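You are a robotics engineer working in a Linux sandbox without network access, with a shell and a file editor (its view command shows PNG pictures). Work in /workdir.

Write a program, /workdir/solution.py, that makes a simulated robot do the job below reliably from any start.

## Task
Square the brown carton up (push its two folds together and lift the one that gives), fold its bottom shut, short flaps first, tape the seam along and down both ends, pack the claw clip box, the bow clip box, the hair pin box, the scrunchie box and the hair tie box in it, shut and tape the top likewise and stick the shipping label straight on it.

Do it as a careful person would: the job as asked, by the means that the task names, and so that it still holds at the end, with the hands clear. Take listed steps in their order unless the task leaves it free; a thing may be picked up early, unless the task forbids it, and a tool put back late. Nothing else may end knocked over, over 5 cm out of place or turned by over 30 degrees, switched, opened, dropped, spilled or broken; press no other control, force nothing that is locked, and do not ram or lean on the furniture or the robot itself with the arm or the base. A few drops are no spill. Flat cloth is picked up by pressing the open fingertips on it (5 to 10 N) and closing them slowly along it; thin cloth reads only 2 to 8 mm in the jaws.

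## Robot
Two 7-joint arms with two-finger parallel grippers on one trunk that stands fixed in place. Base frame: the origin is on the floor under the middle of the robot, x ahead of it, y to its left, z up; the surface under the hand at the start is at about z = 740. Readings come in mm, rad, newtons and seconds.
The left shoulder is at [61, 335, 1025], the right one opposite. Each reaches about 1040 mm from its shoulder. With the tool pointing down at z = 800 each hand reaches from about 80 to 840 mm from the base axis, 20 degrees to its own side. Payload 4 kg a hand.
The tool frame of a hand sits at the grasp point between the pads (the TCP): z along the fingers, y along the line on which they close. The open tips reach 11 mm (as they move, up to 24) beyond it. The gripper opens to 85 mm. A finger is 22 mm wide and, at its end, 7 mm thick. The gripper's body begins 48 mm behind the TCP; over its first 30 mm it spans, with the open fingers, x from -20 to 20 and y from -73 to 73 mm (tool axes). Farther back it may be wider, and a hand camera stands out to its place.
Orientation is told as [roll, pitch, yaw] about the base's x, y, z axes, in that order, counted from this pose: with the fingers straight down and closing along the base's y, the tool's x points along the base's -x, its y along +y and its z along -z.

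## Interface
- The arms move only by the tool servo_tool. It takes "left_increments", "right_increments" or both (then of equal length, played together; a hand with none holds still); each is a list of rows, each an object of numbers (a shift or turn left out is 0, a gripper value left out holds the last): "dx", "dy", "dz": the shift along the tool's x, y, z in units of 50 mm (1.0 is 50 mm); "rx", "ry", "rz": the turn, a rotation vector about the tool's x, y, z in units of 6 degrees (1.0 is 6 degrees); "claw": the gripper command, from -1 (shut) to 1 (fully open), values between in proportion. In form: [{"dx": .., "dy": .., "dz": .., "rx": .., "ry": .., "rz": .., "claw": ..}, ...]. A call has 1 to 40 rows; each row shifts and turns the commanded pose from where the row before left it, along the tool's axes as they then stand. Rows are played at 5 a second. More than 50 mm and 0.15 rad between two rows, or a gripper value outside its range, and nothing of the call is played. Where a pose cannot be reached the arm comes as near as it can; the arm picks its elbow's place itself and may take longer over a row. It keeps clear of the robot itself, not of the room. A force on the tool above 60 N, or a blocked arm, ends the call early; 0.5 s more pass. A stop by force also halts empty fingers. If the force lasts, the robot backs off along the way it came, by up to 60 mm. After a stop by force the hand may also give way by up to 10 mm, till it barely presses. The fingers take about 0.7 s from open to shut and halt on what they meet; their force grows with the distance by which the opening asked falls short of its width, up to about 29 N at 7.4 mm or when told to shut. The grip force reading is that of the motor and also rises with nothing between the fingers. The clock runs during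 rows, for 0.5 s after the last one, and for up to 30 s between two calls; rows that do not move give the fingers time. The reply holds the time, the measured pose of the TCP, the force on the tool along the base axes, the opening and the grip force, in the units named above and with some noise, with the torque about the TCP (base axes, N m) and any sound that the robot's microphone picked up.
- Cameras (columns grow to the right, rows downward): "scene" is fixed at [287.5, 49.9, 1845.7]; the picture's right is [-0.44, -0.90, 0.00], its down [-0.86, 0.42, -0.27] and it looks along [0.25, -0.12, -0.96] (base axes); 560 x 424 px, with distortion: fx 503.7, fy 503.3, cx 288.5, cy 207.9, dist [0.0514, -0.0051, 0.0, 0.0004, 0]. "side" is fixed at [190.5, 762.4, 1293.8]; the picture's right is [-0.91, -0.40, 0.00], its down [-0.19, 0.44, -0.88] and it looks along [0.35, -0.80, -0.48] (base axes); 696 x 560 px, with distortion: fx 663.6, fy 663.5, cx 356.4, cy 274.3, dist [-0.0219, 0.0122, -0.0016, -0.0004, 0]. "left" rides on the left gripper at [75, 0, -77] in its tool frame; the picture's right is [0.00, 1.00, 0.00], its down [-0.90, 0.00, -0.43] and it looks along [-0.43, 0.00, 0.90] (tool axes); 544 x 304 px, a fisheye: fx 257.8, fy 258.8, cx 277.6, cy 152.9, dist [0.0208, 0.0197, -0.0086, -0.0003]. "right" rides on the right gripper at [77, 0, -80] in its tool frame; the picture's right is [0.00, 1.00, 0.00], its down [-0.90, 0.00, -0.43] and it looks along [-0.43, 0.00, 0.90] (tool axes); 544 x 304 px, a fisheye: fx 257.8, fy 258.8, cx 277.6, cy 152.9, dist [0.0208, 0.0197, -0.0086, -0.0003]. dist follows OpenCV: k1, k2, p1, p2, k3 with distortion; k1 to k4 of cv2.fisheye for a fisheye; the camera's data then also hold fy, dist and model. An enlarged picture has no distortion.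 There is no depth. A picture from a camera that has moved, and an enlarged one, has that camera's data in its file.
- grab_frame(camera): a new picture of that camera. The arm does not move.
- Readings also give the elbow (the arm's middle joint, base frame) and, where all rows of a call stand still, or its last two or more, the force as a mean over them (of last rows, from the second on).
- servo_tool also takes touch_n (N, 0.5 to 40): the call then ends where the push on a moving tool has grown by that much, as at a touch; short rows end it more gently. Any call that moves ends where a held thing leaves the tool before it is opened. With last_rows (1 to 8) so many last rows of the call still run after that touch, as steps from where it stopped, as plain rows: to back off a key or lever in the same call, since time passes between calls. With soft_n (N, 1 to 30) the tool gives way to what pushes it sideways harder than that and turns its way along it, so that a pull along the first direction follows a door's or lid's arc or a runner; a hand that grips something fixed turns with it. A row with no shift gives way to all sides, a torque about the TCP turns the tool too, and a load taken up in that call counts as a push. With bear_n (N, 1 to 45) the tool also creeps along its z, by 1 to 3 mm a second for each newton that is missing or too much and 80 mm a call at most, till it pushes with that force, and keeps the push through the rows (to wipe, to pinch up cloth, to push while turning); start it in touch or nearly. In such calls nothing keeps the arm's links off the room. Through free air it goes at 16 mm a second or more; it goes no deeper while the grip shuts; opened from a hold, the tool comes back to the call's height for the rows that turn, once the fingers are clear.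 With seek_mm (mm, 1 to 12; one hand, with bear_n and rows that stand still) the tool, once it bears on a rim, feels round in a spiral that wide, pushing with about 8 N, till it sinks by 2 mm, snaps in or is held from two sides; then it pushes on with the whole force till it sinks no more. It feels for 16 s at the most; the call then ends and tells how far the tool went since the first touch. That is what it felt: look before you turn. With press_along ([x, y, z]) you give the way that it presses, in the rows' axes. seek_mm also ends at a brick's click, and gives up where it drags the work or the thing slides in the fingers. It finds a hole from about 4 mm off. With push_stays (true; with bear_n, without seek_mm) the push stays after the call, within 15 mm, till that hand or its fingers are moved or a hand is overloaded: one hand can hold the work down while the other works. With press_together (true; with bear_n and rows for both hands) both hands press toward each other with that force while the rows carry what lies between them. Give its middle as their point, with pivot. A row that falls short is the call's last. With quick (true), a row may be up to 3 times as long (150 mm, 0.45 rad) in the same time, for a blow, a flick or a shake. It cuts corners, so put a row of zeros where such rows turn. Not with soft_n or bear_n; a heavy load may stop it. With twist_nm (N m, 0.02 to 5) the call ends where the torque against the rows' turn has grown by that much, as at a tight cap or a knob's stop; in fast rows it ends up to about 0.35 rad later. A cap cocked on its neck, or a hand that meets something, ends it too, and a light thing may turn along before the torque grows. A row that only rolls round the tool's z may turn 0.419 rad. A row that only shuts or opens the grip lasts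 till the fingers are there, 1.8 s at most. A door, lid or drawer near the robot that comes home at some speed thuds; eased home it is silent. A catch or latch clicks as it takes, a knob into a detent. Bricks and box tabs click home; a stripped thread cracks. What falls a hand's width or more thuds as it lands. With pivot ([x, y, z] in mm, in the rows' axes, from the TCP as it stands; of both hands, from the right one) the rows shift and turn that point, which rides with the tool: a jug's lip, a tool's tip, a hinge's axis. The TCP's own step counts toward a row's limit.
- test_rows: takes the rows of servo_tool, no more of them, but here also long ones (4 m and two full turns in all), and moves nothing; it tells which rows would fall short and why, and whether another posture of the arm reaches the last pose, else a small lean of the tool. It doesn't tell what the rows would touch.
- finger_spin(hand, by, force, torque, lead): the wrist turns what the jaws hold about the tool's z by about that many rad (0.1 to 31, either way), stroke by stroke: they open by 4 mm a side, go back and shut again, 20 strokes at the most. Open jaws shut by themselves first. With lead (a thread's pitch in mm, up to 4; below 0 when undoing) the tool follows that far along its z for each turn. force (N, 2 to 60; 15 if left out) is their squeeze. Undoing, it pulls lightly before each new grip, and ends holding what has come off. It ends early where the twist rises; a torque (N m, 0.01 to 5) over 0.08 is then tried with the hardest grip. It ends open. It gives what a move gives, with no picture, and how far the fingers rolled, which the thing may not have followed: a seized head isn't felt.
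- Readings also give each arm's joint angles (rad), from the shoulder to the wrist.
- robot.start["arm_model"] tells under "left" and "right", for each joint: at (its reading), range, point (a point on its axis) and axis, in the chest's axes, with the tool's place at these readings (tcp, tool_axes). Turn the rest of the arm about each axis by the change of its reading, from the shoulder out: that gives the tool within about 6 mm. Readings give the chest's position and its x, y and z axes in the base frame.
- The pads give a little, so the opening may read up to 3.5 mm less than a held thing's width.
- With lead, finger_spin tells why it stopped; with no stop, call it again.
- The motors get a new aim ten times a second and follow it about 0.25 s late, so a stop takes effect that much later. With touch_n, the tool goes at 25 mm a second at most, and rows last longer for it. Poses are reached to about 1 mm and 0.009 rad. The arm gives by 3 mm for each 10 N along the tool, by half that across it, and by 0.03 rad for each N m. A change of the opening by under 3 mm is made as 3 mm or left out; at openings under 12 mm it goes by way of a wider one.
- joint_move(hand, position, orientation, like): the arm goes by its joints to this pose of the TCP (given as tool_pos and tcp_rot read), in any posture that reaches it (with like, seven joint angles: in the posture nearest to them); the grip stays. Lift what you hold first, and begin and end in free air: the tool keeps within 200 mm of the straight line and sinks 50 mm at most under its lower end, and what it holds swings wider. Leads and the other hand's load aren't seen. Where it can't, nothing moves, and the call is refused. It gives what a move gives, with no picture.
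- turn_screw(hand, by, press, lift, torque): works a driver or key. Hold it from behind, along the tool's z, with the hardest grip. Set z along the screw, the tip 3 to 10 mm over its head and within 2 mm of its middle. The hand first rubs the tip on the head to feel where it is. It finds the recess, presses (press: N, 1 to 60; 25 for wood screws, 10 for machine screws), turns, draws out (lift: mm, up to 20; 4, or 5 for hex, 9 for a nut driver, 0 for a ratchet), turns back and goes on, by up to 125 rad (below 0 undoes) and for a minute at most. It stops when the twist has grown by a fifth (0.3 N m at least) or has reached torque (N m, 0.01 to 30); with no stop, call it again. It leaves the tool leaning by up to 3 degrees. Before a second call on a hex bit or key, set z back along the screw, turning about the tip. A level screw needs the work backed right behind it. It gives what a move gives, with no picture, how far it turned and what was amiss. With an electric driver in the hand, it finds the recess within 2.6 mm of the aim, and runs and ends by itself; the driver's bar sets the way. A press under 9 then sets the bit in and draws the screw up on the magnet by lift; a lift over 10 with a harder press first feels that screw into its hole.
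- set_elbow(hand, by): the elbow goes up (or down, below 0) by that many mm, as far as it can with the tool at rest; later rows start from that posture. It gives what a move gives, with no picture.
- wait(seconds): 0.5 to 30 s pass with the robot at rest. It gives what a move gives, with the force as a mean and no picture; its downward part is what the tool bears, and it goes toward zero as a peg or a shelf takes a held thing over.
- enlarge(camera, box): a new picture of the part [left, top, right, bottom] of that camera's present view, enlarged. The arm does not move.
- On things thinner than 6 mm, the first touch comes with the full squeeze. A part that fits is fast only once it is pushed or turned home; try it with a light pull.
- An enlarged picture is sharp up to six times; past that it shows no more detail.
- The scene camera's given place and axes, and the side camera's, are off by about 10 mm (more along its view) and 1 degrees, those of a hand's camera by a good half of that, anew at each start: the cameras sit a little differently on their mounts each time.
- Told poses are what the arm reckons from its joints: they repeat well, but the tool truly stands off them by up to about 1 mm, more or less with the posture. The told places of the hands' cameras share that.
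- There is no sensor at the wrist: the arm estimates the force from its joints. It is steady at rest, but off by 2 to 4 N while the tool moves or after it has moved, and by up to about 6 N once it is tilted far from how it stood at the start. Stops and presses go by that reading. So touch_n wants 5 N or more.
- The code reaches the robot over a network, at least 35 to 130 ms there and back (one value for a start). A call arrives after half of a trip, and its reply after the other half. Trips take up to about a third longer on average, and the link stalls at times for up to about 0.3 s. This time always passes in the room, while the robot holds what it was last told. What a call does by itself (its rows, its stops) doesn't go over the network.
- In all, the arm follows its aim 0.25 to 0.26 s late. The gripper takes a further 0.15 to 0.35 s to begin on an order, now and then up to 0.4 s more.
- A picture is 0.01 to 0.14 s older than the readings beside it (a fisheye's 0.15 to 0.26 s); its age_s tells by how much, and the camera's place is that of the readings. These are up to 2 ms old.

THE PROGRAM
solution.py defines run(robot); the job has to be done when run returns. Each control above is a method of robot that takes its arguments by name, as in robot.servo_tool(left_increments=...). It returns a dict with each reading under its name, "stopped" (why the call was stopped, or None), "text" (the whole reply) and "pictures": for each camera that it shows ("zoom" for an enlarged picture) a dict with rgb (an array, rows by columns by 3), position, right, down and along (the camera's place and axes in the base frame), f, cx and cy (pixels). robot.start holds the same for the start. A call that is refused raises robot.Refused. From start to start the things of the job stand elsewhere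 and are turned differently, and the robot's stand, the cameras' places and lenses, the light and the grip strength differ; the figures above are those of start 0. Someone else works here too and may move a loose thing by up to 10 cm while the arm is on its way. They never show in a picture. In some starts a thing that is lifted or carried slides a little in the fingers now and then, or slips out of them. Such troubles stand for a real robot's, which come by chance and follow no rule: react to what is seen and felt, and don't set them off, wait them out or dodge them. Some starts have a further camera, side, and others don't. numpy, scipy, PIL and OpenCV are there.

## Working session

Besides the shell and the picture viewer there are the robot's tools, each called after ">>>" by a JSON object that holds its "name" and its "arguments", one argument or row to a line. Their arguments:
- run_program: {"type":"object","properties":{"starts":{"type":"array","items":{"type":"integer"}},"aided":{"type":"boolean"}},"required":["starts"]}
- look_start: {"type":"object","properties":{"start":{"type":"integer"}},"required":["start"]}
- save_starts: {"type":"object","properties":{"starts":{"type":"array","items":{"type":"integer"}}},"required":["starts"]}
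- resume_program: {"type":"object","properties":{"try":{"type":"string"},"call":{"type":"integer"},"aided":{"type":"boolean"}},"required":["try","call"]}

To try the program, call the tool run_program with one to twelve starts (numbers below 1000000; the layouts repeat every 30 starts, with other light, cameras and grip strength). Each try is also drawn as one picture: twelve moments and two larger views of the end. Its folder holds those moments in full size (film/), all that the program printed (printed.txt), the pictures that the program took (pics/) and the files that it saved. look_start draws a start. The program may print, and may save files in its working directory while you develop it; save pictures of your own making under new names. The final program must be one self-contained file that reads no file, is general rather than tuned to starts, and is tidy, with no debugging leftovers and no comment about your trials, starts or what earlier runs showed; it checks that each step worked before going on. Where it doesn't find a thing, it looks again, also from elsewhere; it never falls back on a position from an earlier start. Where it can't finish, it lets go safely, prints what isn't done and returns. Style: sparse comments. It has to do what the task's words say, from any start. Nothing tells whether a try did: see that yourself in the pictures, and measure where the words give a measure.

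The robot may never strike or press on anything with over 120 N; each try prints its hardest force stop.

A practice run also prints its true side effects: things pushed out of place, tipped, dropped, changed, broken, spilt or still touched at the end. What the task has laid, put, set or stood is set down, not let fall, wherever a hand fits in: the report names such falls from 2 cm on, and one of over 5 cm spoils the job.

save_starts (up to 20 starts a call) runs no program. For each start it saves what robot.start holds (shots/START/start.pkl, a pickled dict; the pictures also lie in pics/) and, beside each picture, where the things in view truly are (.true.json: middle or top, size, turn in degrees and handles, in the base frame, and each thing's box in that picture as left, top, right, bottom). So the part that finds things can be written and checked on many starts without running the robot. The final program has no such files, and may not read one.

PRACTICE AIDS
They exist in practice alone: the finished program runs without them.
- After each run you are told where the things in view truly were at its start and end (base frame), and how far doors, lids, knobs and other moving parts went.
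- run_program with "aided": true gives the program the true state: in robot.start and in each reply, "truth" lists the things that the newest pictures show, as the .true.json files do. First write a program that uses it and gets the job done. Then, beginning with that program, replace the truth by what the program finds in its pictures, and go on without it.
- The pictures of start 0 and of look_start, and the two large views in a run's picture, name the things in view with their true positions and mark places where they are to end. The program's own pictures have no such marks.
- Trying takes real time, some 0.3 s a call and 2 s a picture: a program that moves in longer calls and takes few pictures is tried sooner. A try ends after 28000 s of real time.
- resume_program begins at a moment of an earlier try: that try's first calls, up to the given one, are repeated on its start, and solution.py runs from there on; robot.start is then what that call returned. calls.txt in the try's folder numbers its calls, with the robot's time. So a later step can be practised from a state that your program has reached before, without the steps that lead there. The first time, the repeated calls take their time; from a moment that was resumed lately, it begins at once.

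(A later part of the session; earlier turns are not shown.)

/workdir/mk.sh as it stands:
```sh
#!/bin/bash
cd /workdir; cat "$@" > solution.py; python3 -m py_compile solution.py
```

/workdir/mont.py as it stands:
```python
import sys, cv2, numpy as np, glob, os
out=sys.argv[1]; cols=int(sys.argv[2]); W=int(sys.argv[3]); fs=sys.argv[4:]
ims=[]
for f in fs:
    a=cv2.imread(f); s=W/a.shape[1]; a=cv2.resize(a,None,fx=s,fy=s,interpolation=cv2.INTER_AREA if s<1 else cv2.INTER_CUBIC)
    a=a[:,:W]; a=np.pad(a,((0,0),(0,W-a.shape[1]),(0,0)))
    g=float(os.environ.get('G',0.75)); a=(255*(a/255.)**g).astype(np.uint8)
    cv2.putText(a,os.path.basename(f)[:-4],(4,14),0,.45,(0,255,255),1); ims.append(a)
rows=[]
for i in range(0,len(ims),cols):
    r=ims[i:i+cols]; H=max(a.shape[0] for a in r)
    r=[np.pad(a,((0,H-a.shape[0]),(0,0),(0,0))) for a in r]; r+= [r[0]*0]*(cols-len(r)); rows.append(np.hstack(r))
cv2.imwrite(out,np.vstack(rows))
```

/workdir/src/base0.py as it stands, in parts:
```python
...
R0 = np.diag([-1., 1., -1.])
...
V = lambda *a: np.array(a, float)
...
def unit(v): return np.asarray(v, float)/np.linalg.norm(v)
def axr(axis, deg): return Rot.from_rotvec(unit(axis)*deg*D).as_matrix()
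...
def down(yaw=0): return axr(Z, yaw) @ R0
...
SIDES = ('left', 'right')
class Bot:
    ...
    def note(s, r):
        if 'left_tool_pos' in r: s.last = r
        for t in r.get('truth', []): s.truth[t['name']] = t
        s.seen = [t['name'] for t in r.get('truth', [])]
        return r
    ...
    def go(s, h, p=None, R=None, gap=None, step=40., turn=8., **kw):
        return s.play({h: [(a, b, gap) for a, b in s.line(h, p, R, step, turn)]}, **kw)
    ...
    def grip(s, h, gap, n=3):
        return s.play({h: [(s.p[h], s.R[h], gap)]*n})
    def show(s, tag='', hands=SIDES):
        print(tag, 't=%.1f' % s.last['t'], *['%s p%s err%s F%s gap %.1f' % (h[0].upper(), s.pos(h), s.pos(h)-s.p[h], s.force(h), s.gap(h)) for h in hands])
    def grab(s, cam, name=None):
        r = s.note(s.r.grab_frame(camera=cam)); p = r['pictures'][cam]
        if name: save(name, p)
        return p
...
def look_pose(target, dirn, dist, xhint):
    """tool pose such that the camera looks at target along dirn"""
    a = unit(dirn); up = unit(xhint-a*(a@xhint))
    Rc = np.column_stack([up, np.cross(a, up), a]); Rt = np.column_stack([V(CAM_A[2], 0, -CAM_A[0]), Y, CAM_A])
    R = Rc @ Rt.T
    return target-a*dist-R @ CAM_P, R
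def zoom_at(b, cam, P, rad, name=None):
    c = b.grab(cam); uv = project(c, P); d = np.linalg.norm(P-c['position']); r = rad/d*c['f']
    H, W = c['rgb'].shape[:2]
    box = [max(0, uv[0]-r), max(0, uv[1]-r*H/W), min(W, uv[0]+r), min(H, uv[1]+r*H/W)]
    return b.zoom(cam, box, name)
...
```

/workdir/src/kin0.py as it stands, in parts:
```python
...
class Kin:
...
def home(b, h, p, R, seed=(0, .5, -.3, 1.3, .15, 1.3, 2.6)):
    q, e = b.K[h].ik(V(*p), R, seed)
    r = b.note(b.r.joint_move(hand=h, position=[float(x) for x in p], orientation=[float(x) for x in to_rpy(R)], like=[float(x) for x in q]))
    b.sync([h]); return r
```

View /workdir/tmp/m.png

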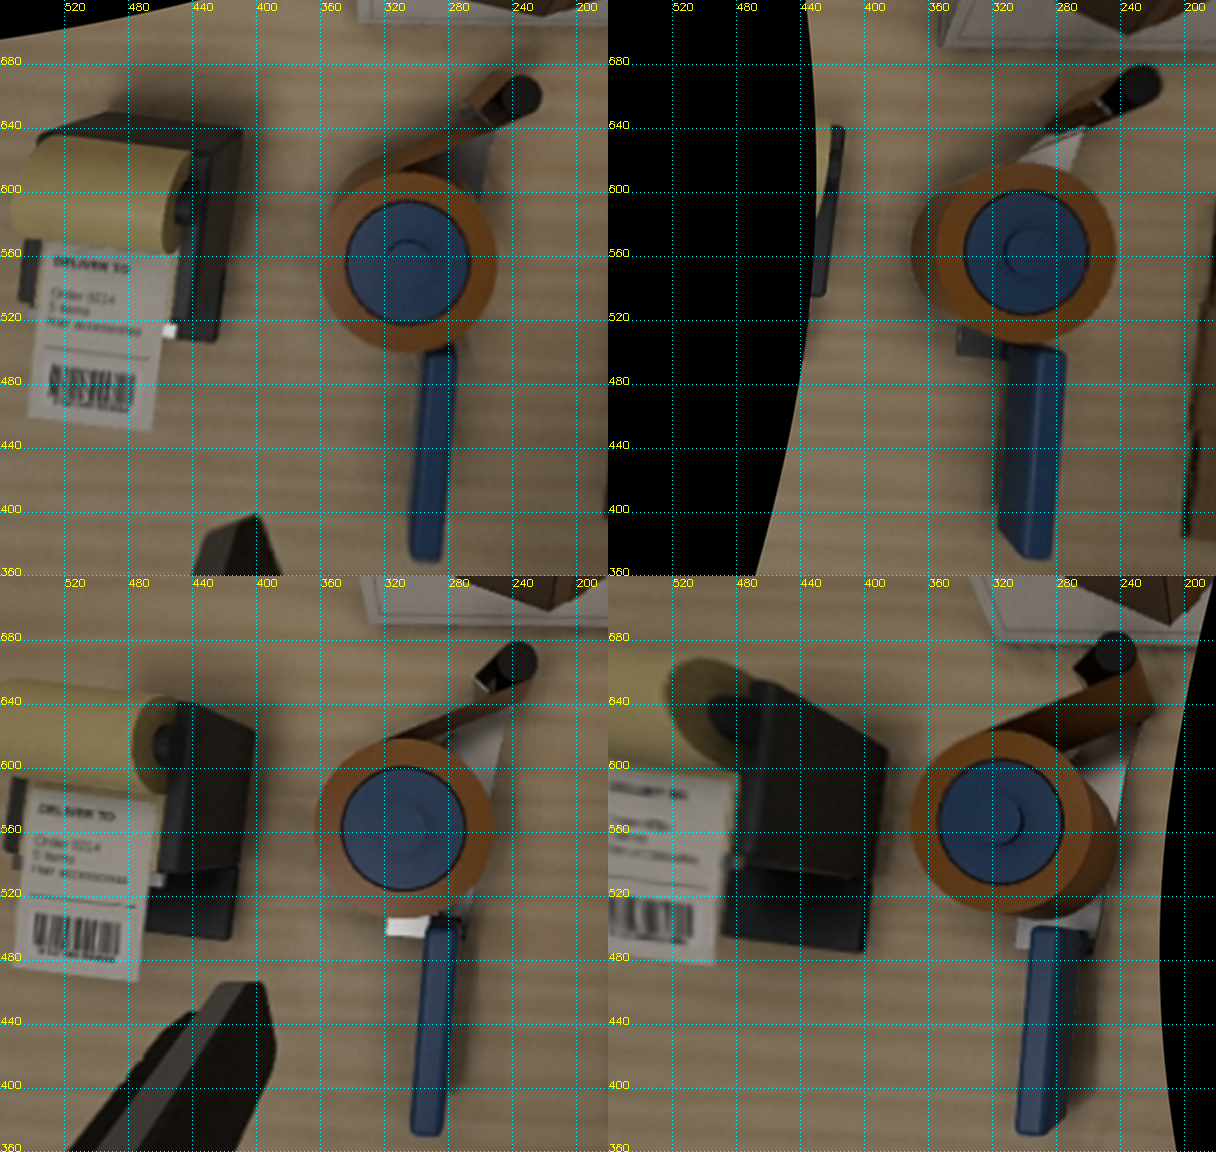

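```bash
cd /workdir && cat > exp/e5.py <<'E'
def gunG(t, lam):
    gz = np.cross(Z, t); gx = -(Z*np.cos(lam*D)+t*np.sin(lam*D)); return np.column_stack([gx, np.cross(gz, gx), gz])
def run(robot):
    b = Bot(robot); b.K = {h: Kin(robot.start, h) for h in SIDES}
    yaw = -4.7; G = axr(Z, yaw); H = V(431, 289, 769); off = V(-184, 30, 0)
    grasp = H+G @ V(50, 0, 0)
    home(b, 'right', (480, -260, 1000), down(0))
    b.go('left', grasp+130*Z, G @ R0, gap=55)
    b.go('left', grasp+3*Z, step=25); b.grip('left', 0, 5); b.show('grip')
    b.go('left', grasp+30*Z, step=6); b.note(robot.wait(seconds=1)); b.show('lift'); print(b.last['left_ft_torque'])
    b.grab('left', 'l0'); b.grab('side', 's0'); print(b.truth['blue tape gun'])
    b.go('left', grasp+200*Z, step=20)
    t = unit(V(1, 1, 0))
    pose = lambda r, lam: (r+gunG(t, lam) @ (off+3*Z), gunG(t, lam) @ R0)
    s = V(430, -110, 751+12.5)
    b.go('left', *pose(s+100*Z, 25), step=25, turn=5); b.show('over'); print(b.last['left_ft_torque'], b.last['left_joint angles'])
    b.grab('left', 'l1'); b.grab('side', 's1'); print(b.truth['blue tape gun'])
    b.go('right', V(530, -175, 800), down(0), gap=0)
    b.go('right', V(530, -175, 760), touch_n=10); b.show('hold')
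    b.go('left', *pose(s+15*Z, 25), step=25); b.show('near')
    r = b.go('left', *pose(s-15*Z, 25), step=3, touch_n=6); b.show('touch'); print(r['text']); print(b.last['left_ft_torque'])
    b.grab('left', 'l2'); b.grab('side', 's2'); print(b.truth['blue tape gun'])
    for k in range(5):
        r = b.go('left', b.p['left']+t*25, step=5); b.show('drag', ['left']); print(b.last['left_ft_torque'], r.get('sound'))
    b.grab('left', 'l3'); b.grab('side', 's3'); print(b.truth['blue tape gun']); print(b.truth.keys())
E
./mk.sh src/base0.py src/kin0.py exp/e5.py
```

```text
(no output)
```

>>> {"name": "run_program", "arguments": {
  "starts": [7],
  "aided": true
}}

```text
start 7: the program ran to its end; ended at 54 s after 25 calls; force stops 0; side effects: ct carton back top is still touched; ct gun is still touched; picture: runs/013_start7/film.png
truly, at the start (base frame, mm): brown carton middle [469.0, 49.0, 742.0], turned -96.0 degrees; claw clip box middle [562.0, -418.0, 761.0], turned -171.0 degrees; brown carton inside top [430.0, 54.0, 818.0], turned -96.0 degrees; bow clip box middle [464.0, -428.0, 757.0], turned -176.0 degrees; hair pin box middle [557.0, -350.0, 754.0], turned -175.0 degrees; scrunchie box middle [446.0, -326.0, 761.0], turned -169.0 degrees; hair tie box middle [548.0, -287.0, 758.0], turned -172.0 degrees; shipping label middle [531.0, 478.0, 815.0], turned -97.0 degrees; white order tray middle [506.0, -358.0, 747.0], turned -173.0 degrees; brown carton left wall middle [472.0, 79.0, 748.0], turned to 2.0 degrees (shut 90.0, open 0.0); brown carton left bottom flap middle [393.0, 88.0, 748.0], turned to 0.0 degrees (shut 90.0, open 0.0); brown carton front bottom flap middle [386.0, 59.0, 742.0], turned to 0.0 degrees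 (shut 90.0, open 0.0); brown carton left top flap middle [552.0, 70.0, 748.0], turned to 0.0 degrees (shut 90.0, open 0.0); brown carton front top flap middle [552.0, 40.0, 742.0], turned to 0.0 degrees (shut 90.0, open 0.0); brown carton back wall middle [452.0, -100.0, 751.0], turned to 178.0 degrees (shut 90.0, open 0.0); brown carton back bottom flap middle [369.0, -90.0, 751.0], turned to 0.0 degrees (shut 90.0, open 0.0)
truly, at the end (base frame, mm): brown carton middle [469.0, 49.0, 744.0], turned -96.0 degrees; claw clip box middle [562.0, -418.0, 761.0], turned -171.0 degrees; brown carton inside top [429.0, 52.0, 821.0], turned -96.0 degrees; bow clip box middle [464.0, -428.0, 757.0], turned -176.0 degrees; hair pin box middle [557.0, -350.0, 754.0], turned -175.0 degrees; scrunchie box middle [446.0, -326.0, 761.0], turned -169.0 degrees; hair tie box middle [548.0, -287.0, 758.0], turned -172.0 degrees; shipping label middle [531.0, 478.0, 815.0], turned -97.0 degrees; brown carton back top flap middle [535.0, -109.0, 750.0], turned to 0.4 degrees (shut 90.0, open 0.0); blue tape gun middle [530.0, -12.0, 915.0], turned -128.0 degrees; brown carton back wall middle [452.0, -100.0, 750.0], turned to 178.0 degrees (shut 90.0, open 0.0); brown carton right bottom flap middle [369.0, -120.0, 743.0], turned to 0.0 degrees (shut 90.0, open 0.0); brown carton back bottom flap middle [369.0, -90.0, 750.0], turned to 0.0 degrees (shut 90.0, open 0.0); white order tray middle [506.0, -358.0, 747.0], turned -173.0 degrees; brown carton left top flap middle [552.0, 70.0, 751.0], turned to 0.0 degrees (shut 90.0, open 0.0); brown carton front top flap middle [552.0, 40.0, 744.0], turned to 0.0 degrees (shut 90.0, open 0.0)
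truly, parts that move: brown carton left wall turns from 90 (shut) to 0 (open) degrees: 2 at the start, 2 to 2 on the way, 2 at the end; brown carton left bottom flap turns from 90 (shut) to 0 (open) degrees: 0 at the start, 0 to 0 on the way, 0 at the end; brown carton front bottom flap turns from 90 (shut) to 0 (open) degrees: 0 at the start, 0 to 0 on the way, 0 at the end; brown carton left top flap turns from 90 (shut) to 0 (open) degrees: 0 at the start, 0 to 0 on the way, 0 at the end; brown carton front top flap turns from 90 (shut) to 0 (open) degrees: 0 at the start, 0 to 0 on the way, 0 at the end; brown carton back wall turns from 90 (shut) to 0 (open) degrees: 178 at the start, 178 to 178 on the way, 178 at the end; brown carton back bottom flap turns from 90 (shut) to 0 (open) degrees: 0 at the start, 0 to 0 on the way, 0 at the end; brown carton right top flap turns from 90 (shut) to 0 (open) degrees: -0 at the start, -0 to -0 on the way, -0 at the end
-72.2 946.3] err[0. 0. 0.] F[-0.4 -2.7  0.5] gap 22.1 R p[ 529.6 -174.   771.6] err[0.2 0.1 0.1] F[-0.7 -0.2  1.9] gap 0.0
t: 45.7
left_tool_pos: [463.8, -72.2, 946.3]
left_tcp_rot: [1.573, 1.131, -2.353]
left_wrist_force: [-0.4, -2.7, 0.5]
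left_ft_torque: [1.03, 0.15, 0.37]
left_finger_gap: 22.1
left_grip_force: 28.3
left_joint angles: [-0.075, 1.888, -1.405, 2.412, 0.333, -1.559, 1.26]
left_elbow: [460.0, 371.2, 898.8]
right_tool_pos: [529.6, -174.0, 771.6]
right_tcp_rot: [0.003, 0.004, 0.003]
right_wrist_force: [-0.7, -0.2, 1.9]
right_ft_torque: [0.0, -0.3, 0.31]
right_finger_gap: 0.0
right_grip_force: 23.4
right_joint angles: [0.133, 0.808, -0.293, 1.665, 0.316, 0.717, 2.564]
right_elbow: [361.2, -295.9, 1317.0]
left joints allow a turn about the tool's z of: [5.411, -4.712]
chest position: [0.0, 0.1, 1024.6]
chest axes: [[1.0, 0.0, 0.0], [0.0, 1.0, 0.0], [0.0, 0.0, 1.0]]
stopped in row 7 (left hand): the force on the tool changed by as much as was asked; the commanded pose now lies on the row's line, as far along as the tool got
[1.03, 0.15, 0.37]
{'name': 'blue tape gun', 'centre': [443.0, -100.0, 913.0], 'size': [307.0, 125.0, 58.0], 'yaw': -126.0, 'tilt': 94, 'foot_top_z': [746.0, 1080.0], 'handles': [[477.0, -57.0, 990.0]]}
drag t=47.5 L p[481.5 -54.4 946.8] err[0.  0.1 0.5] F[-0.5 -3.1  2.2] gap 22.1
[0.57, -0.18, 0.51] None
drag t=49.1 L p[499.1 -37.8 947.1] err[-0.1 -1.   0.8] F[-0.6 -2.9  4.7] gap 22.1
[0.53, 0.12, 0.32] None
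drag t=50.6 L p[515.8 -20.  947.9] err[-1.  -0.8  1.6] F[ 0.8 -2.6  6.6] gap 22.1
[0.7, 0.43, 0.24] None
drag t=52.5 L p[534.1  -1.7 948.2] err[-0.4 -0.2  1.9] F[-1.1 -4.5  6.5] gap 22.1
[0.52, 0.3, 0.59] None
drag t=54.2 L p[551.6  15.8 948.1] err[-0.6 -0.4  1.8] F[-0.9 -1.9  5.5] gap 22.1
[0.49, 0.05, 0.23] None
{'name': 'blue tape gun', 'centre': [530.0, -12.0, 915.0], 'size': [307.0, 125.0, 58.0], 'yaw': -128.0, 'tilt': 93, 'foot_top_z': [749.0, 1082.0], 'handles': [[566.0, 31.0, 992.0]]}
dict_keys(['brown carton', 'claw clip box', 'brown carton inside', 'bow clip box', 'hair pin box', 'scrunchie box', 'hair tie box', 'shipping label', 'white order tray', 'brown carton left wall', 'brown carton left bottom flap', 'brown carton front bottom flap', 'brown carton left top flap', 'brown carton front top flap', 'brown carton back wall', 'brown carton back bottom flap', 'brown carton right top flap', 'brown carton right wall', 'blue tape gun', 'label feeder', 'brown carton back top flap', 'brown carton right bottom flap'])
```

```bash
cd /workdir/runs/013_start7 && head -12 printed.txt | cut -c1-260; cat calls.txt | cut -c1-100 | tail -18; python3 ../../mont.py ../../tmp/m.png 2 700 l0.png s0.png l2.png s2.png l3.png s3.png
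```

```text
grip t=22.7 L p[481. 284. 772.] err[ 0.2 -0.9  0. ] F[-0.2 -1.2  0.8] gap 22.1 R p[ 479.9 -260.3 1000.3] err[0.1 0.2 0.1] F[-0.9 -1.2  0.3] gap 85.2
lift t=25.8 L p[480.8 284.3 798.9] err[-0.  -0.6 -0.1] F[-2.7 -0.6 -4.5] gap 22.1 R p[ 480.  -260.2 1000.3] err[0.2 0.3 0.1] F[-0.9 -1.1  0.4] gap 85.2
[-0.11, -0.17, 0.04]
{'name': 'blue tape gun', 'centre': [527.0, 298.0, 792.0], 'size': [307.0, 125.0, 58.0], 'yaw': -5.0, 'tilt': 6, 'foot_top_z': [746.0, 838.0], 'handles': [[433.0, 288.0, 802.0]]}
over t=38.1 L p[ 463.5  -72.7 1042.8] err[-0.1 -0.6 -0.1] F[-1.1 -4.2 -3.5] gap 22.1 R p[ 479.9 -260.3 1000.2] err[0.1 0.2 0. ] F[-1.3 -0.5  0.6] gap 85.2
[0.79, -0.26, 0.68] [-0.016, 1.669, -1.677, 2.447, -0.003, -1.644, 1.285]
{'name': 'blue tape gun', 'centre': [446.0, -105.0, 1009.0], 'size': [307.0, 125.0, 58.0], 'yaw': -112.0, 'tilt': 99, 'foot_top_z': [841.0, 1177.0], 'handles': [[473.0, -55.0, 1085.0]]}
   stopped: stopped in row 1 (right hand): the force on the tool changed by as much as 
hold t=42.4 L p[ 463.5  -72.4 1043.2] err[-0.1 -0.3  0.3] F[-1.5 -1.8 -1.2] gap 22.1 R p[ 529.4 -174.1  771.5] err[0. 0. 0.] F[-1.  -1.   3.1] gap 0.0
near t=43.7 L p[464.1 -72.5 957.5] err[ 0.5 -0.4 -0.4] F[-0.6 -3.4 -2.2] gap 22.1 R p[ 529.6 -174.   771.6] err[0.2 0.1 0.1] F[-1.2 -0.5  2.2] gap 0.0
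   stopped: stopped in row 7 (left hand): the force on the tool changed by as much as w
touch t=45.7 L p[463.8 -72.2 946.3] err[0. 0. 0.] F[-0.4 -2.7  0.5] gap 22.1 R p[ 529.6 -174.   771.6] err[0.2 0.1 0.1] F[-0.7 -0.2  1.9] gap 0.0
8 26.2 s grab_frame
9 28.6 s servo_tool
10 38.1 s servo_tool
11 38.2 s grab_frame
12 38.3 s grab_frame
13 40.1 s servo_tool
14 42.4 s servo_tool
15 43.7 s servo_tool
16 45.7 s servo_tool
17 45.8 s grab_frame
18 45.9 s grab_frame
19 47.5 s servo_tool
20 49.1 s servo_tool
21 50.6 s servo_tool
22 52.5 s servo_tool
23 54.2 s servo_tool
24 54.3 s grab_frame
25 54.4 s grab_frame
```

View /workdir/tmp/m.png

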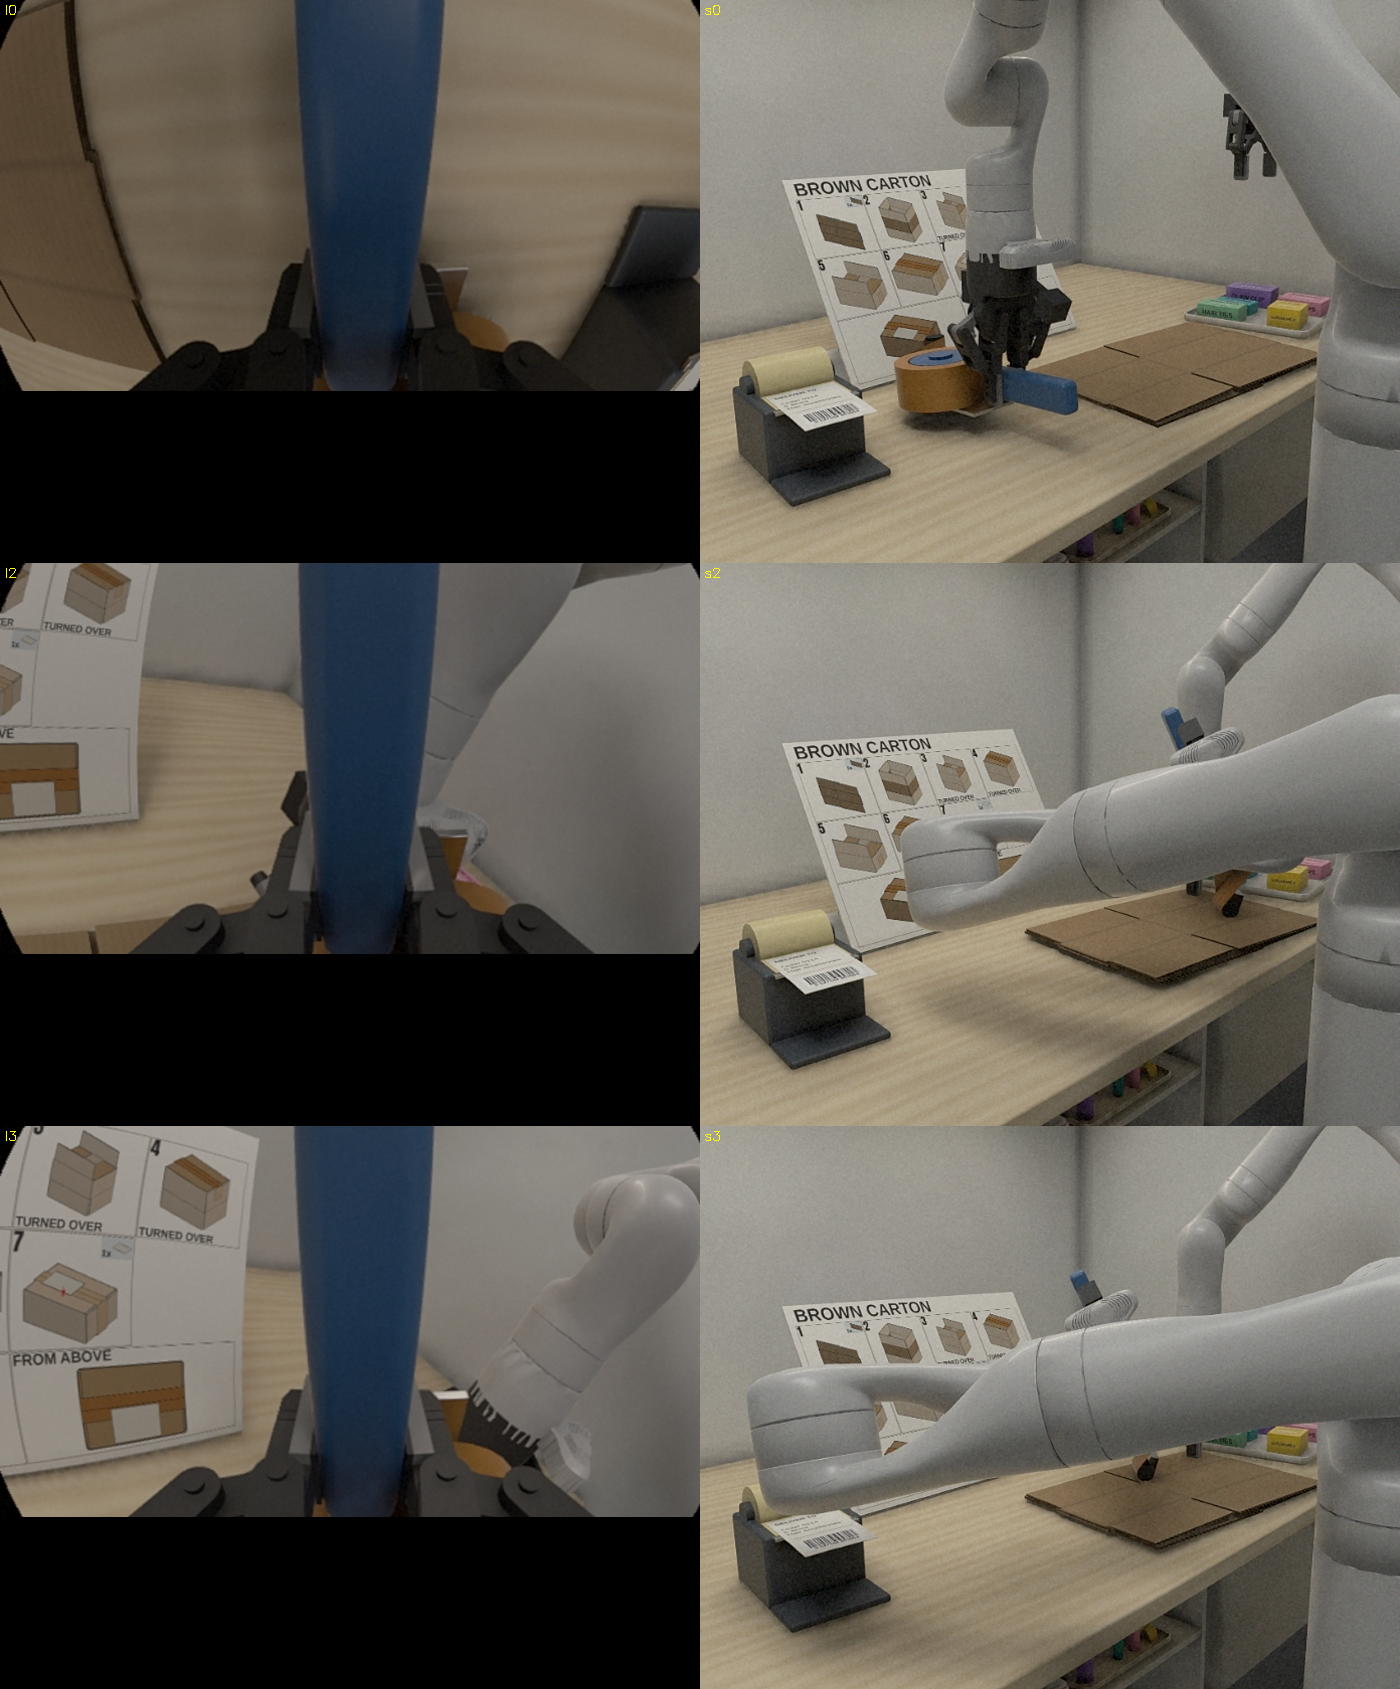

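```bash
cd /workdir && cat > exp/e5b.py <<'E'
def gunG(t, lam):
    gz = np.cross(Z, t); gx = -(Z*np.cos(lam*D)+t*np.sin(lam*D)); return np.column_stack([gx, np.cross(gz, gx), gz])
def run(robot):
    b = Bot(robot)
    off = V(-184, 30, 3); t = unit(V(1, 1, 0))
    pose = lambda r, lam: (r+gunG(t, lam) @ off, gunG(t, lam) @ R0)
    rol = lambda: b.p['left']-b.R['left'] @ R0.T @ off
    r0 = rol(); print(r0)
    zoom_at(b, 'side', r0, 70, 'z0')
    b.go('right', b.p['right']+60*Z)
    p, R = look_pose(r0, unit(V(-0.3, .8, -.6)), 200, V(1, 0, 0.))
    p, R = look_pose(r0-30*t, unit(V(0.1, .7, -.6)), 230, V(-1, 0, 0.))
    b.go('right', p, R, gap=85); zoom_at(b, 'right', r0-20*t, 110, 'z1')
    def drag(n, d=1):
        for k in range(n):
            r = b.go('left', b.p['left']+t*20*d, step=5); b.show('drag', ['left']); print(b.last['left_ft_torque'], [l for l in r['text'].split('\n') if 'sound' in l or 'hear' in l])
    b.go('left', *pose(r0+15*Z, 25)); b.go('left', *pose(r0+15*Z-100*t, 0), step=20)
    b.go('left', b.p['left']-30*Z, step=3, touch_n=15); b.show('t', ['left']); print(rol())
    drag(2); zoom_at(b, 'right', r0-60*t, 110, 'z2')
    r1 = rol()
    b.go('left', *pose(r1+15*Z, 0)); b.go('left', *pose(r1+15*Z, -25), step=20)
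    b.go('left', b.p['left']-30*Z, step=3, touch_n=15); b.show('t', ['left']); print(rol())
    zoom_at(b, 'right', r0-60*t, 110, 'z3')
    drag(2); zoom_at(b, 'right', r0-60*t, 110, 'z4')
    b.go('left', b.p['left']+30*Z); zoom_at(b, 'right', r0-60*t, 110, 'z5'); print(b.truth['blue tape gun'])
E
./mk.sh src/base0.py src/kin0.py exp/e5b.py
```

```text
(no output)
```

>>> {"name": "resume_program", "arguments": {
  "try": "013_start7",
  "call": 25,
  "aided": true
}}

```text
start 7: the program ran to its end; ended at 77 s after 25 calls; force stops 0; side effects: ct gun is still touched; picture: runs/014_start7/film.png
truly, at the start (base frame, mm): brown carton middle [469.0, 49.0, 742.0], turned -96.0 degrees; claw clip box middle [562.0, -418.0, 761.0], turned -171.0 degrees; brown carton inside top [430.0, 54.0, 818.0], turned -96.0 degrees; bow clip box middle [464.0, -428.0, 757.0], turned -176.0 degrees; hair pin box middle [557.0, -350.0, 754.0], turned -175.0 degrees; scrunchie box middle [446.0, -326.0, 761.0], turned -169.0 degrees; hair tie box middle [548.0, -287.0, 758.0], turned -172.0 degrees; shipping label middle [531.0, 478.0, 815.0], turned -97.0 degrees; white order tray middle [506.0, -358.0, 747.0], turned -173.0 degrees; brown carton left wall middle [472.0, 79.0, 748.0], turned to 2.0 degrees (shut 90.0, open 0.0); brown carton left bottom flap middle [393.0, 88.0, 748.0], turned to 0.0 degrees (shut 90.0, open 0.0); brown carton front bottom flap middle [386.0, 59.0, 742.0], turned to 0.0 degrees (shut 90.0, open 0.0); brown carton left top flap middle [552.0, 70.0, 748.0], turned to 0.0 degrees (shut 90.0, open 0.0); brown carton front top flap middle [552.0, 40.0, 742.0], turned to 0.0 degrees (shut 90.0, open 0.0); brown carton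 back wall middle [452.0, -100.0, 751.0], turned to 178.0 degrees (shut 90.0, open 0.0); brown carton back bottom flap middle [369.0, -90.0, 751.0], turned to 0.0 degrees (shut 90.0, open 0.0)
truly, at the end (base frame, mm): brown carton middle [469.0, 50.0, 742.0], turned -97.0 degrees; claw clip box middle [562.0, -418.0, 761.0], turned -171.0 degrees; brown carton inside top [430.0, 54.0, 818.0], turned -97.0 degrees; bow clip box middle [464.0, -428.0, 757.0], turned -176.0 degrees; hair pin box middle [557.0, -350.0, 754.0], turned -175.0 degrees; scrunchie box middle [446.0, -326.0, 761.0], turned -169.0 degrees; hair tie box middle [548.0, -287.0, 758.0], turned -172.0 degrees; shipping label middle [531.0, 478.0, 815.0], turned -97.0 degrees; blue tape gun middle [432.0, -110.0, 887.0], turned 42.0 degrees; brown carton back top flap middle [535.0, -109.0, 751.0], turned to 0.4 degrees (shut 90.0, open 0.0); brown carton back wall middle [452.0, -99.0, 751.0], turned to 178.0 degrees (shut 90.0, open 0.0); brown carton right bottom flap middle [369.0, -120.0, 744.0], turned to 0.0 degrees (shut 90.0, open 0.0); brown carton back bottom flap middle [369.0, -89.0, 751.0], turned to 0.0 degrees (shut 90.0, open 0.0); brown carton front top flap middle [553.0, 40.0, 742.0], turned to 0.0 degrees (shut 90.0, open 0.0); white order tray middle [506.0, -358.0, 747.0], turned -173.0 degrees; brown carton left top flap middle [552.0, 70.0, 748.0], turned to 0.0 degrees (shut 90.0, open 0.0)
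truly, parts that move: brown carton left wall turns from 90 (shut) to 0 (open) degrees: 2 at the start, 2 to 2 on the way, 2 at the end; brown carton left bottom flap turns from 90 (shut) to 0 (open) degrees: 0 at the start, 0 to 0 on the way, 0 at the end; brown carton front bottom flap turns from 90 (shut) to 0 (open) degrees: 0 at the start, 0 to 0 on the way, 0 at the end; brown carton left top flap turns from 90 (shut) to 0 (open) degrees: 0 at the start, 0 to 0 on the way, 0 at the end; brown carton front top flap turns from 90 (shut) to 0 (open) degrees: 0 at the start, 0 to 0 on the way, 0 at the end; brown carton back wall turns from 90 (shut) to 0 (open) degrees: 178 at the start, 178 to 178 on the way, 178 at the end; brown carton back bottom flap turns from 90 (shut) to 0 (open) degrees: 0 at the start, 0 to 0 on the way, 0 at the end; brown carton right top flap turns from 90 (shut) to 0 (open) degrees: -0 at the start, -0.1 to -0 on the way, -0.1 at the end
[517.3 -22.9 769. ]
   stopped: stopped in row 7 (right hand): the arm was blocked (upper arm on something 
   stopped: stopped in row 10 (left hand): the force on the tool changed by as much as 
t t=64.7 L p[ 423.4 -113.3  949.4] err[0. 0. 0.] F[-0.4 -1.5 -0.3] gap 22.1
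[448.4 -94.5 765.6]
drag t=66.1 L p[437.4 -99.5 950. ] err[-0.1 -0.3  0.6] F[-0.1 -3.3  0.7] gap 22.1
[0.75, -0.03, 0.43] []
drag t=67.5 L p[451.8 -84.5 950.4] err[0.1 0.5 1. ] F[-1.3 -3.9  4.1] gap 22.1
[0.86, -0.19, 0.7] []
t t=73.0 L p[ 400.2 -139.2  909.9] err[-0.2 -0.9  5.2] F[-1.4 -3.   8. ] gap 22.8
[476.7 -66.2 750.6]
drag t=74.6 L p[ 413.4 -124.5  908.7] err[-1.1 -0.4  4. ] F[-0.3 -2.6  7.1] gap 22.8
[1.43, -0.66, 0.42] []
drag t=75.9 L p[ 427.  -111.2  909.1] err[-1.7 -1.2  4.4] F[-1.8 -3.8  7.1] gap 22.8
[1.42, -0.55, 0.52] []
{'name': 'blue tape gun', 'centre': [432.0, -110.0, 887.0], 'size': [307.0, 125.0, 58.0], 'yaw': 42.0, 'tilt': 91, 'foot_top_z': [721.0, 1053.0], 'handles': [[414.0, -126.0, 979.0]]}
```

```bash
cd /workdir/runs/014* && python3 ../../mont.py ../../tmp/m.png 2 700 z0.png z1.png z2.png z3.png z4.png z5.png
```

```text
(no output)
```

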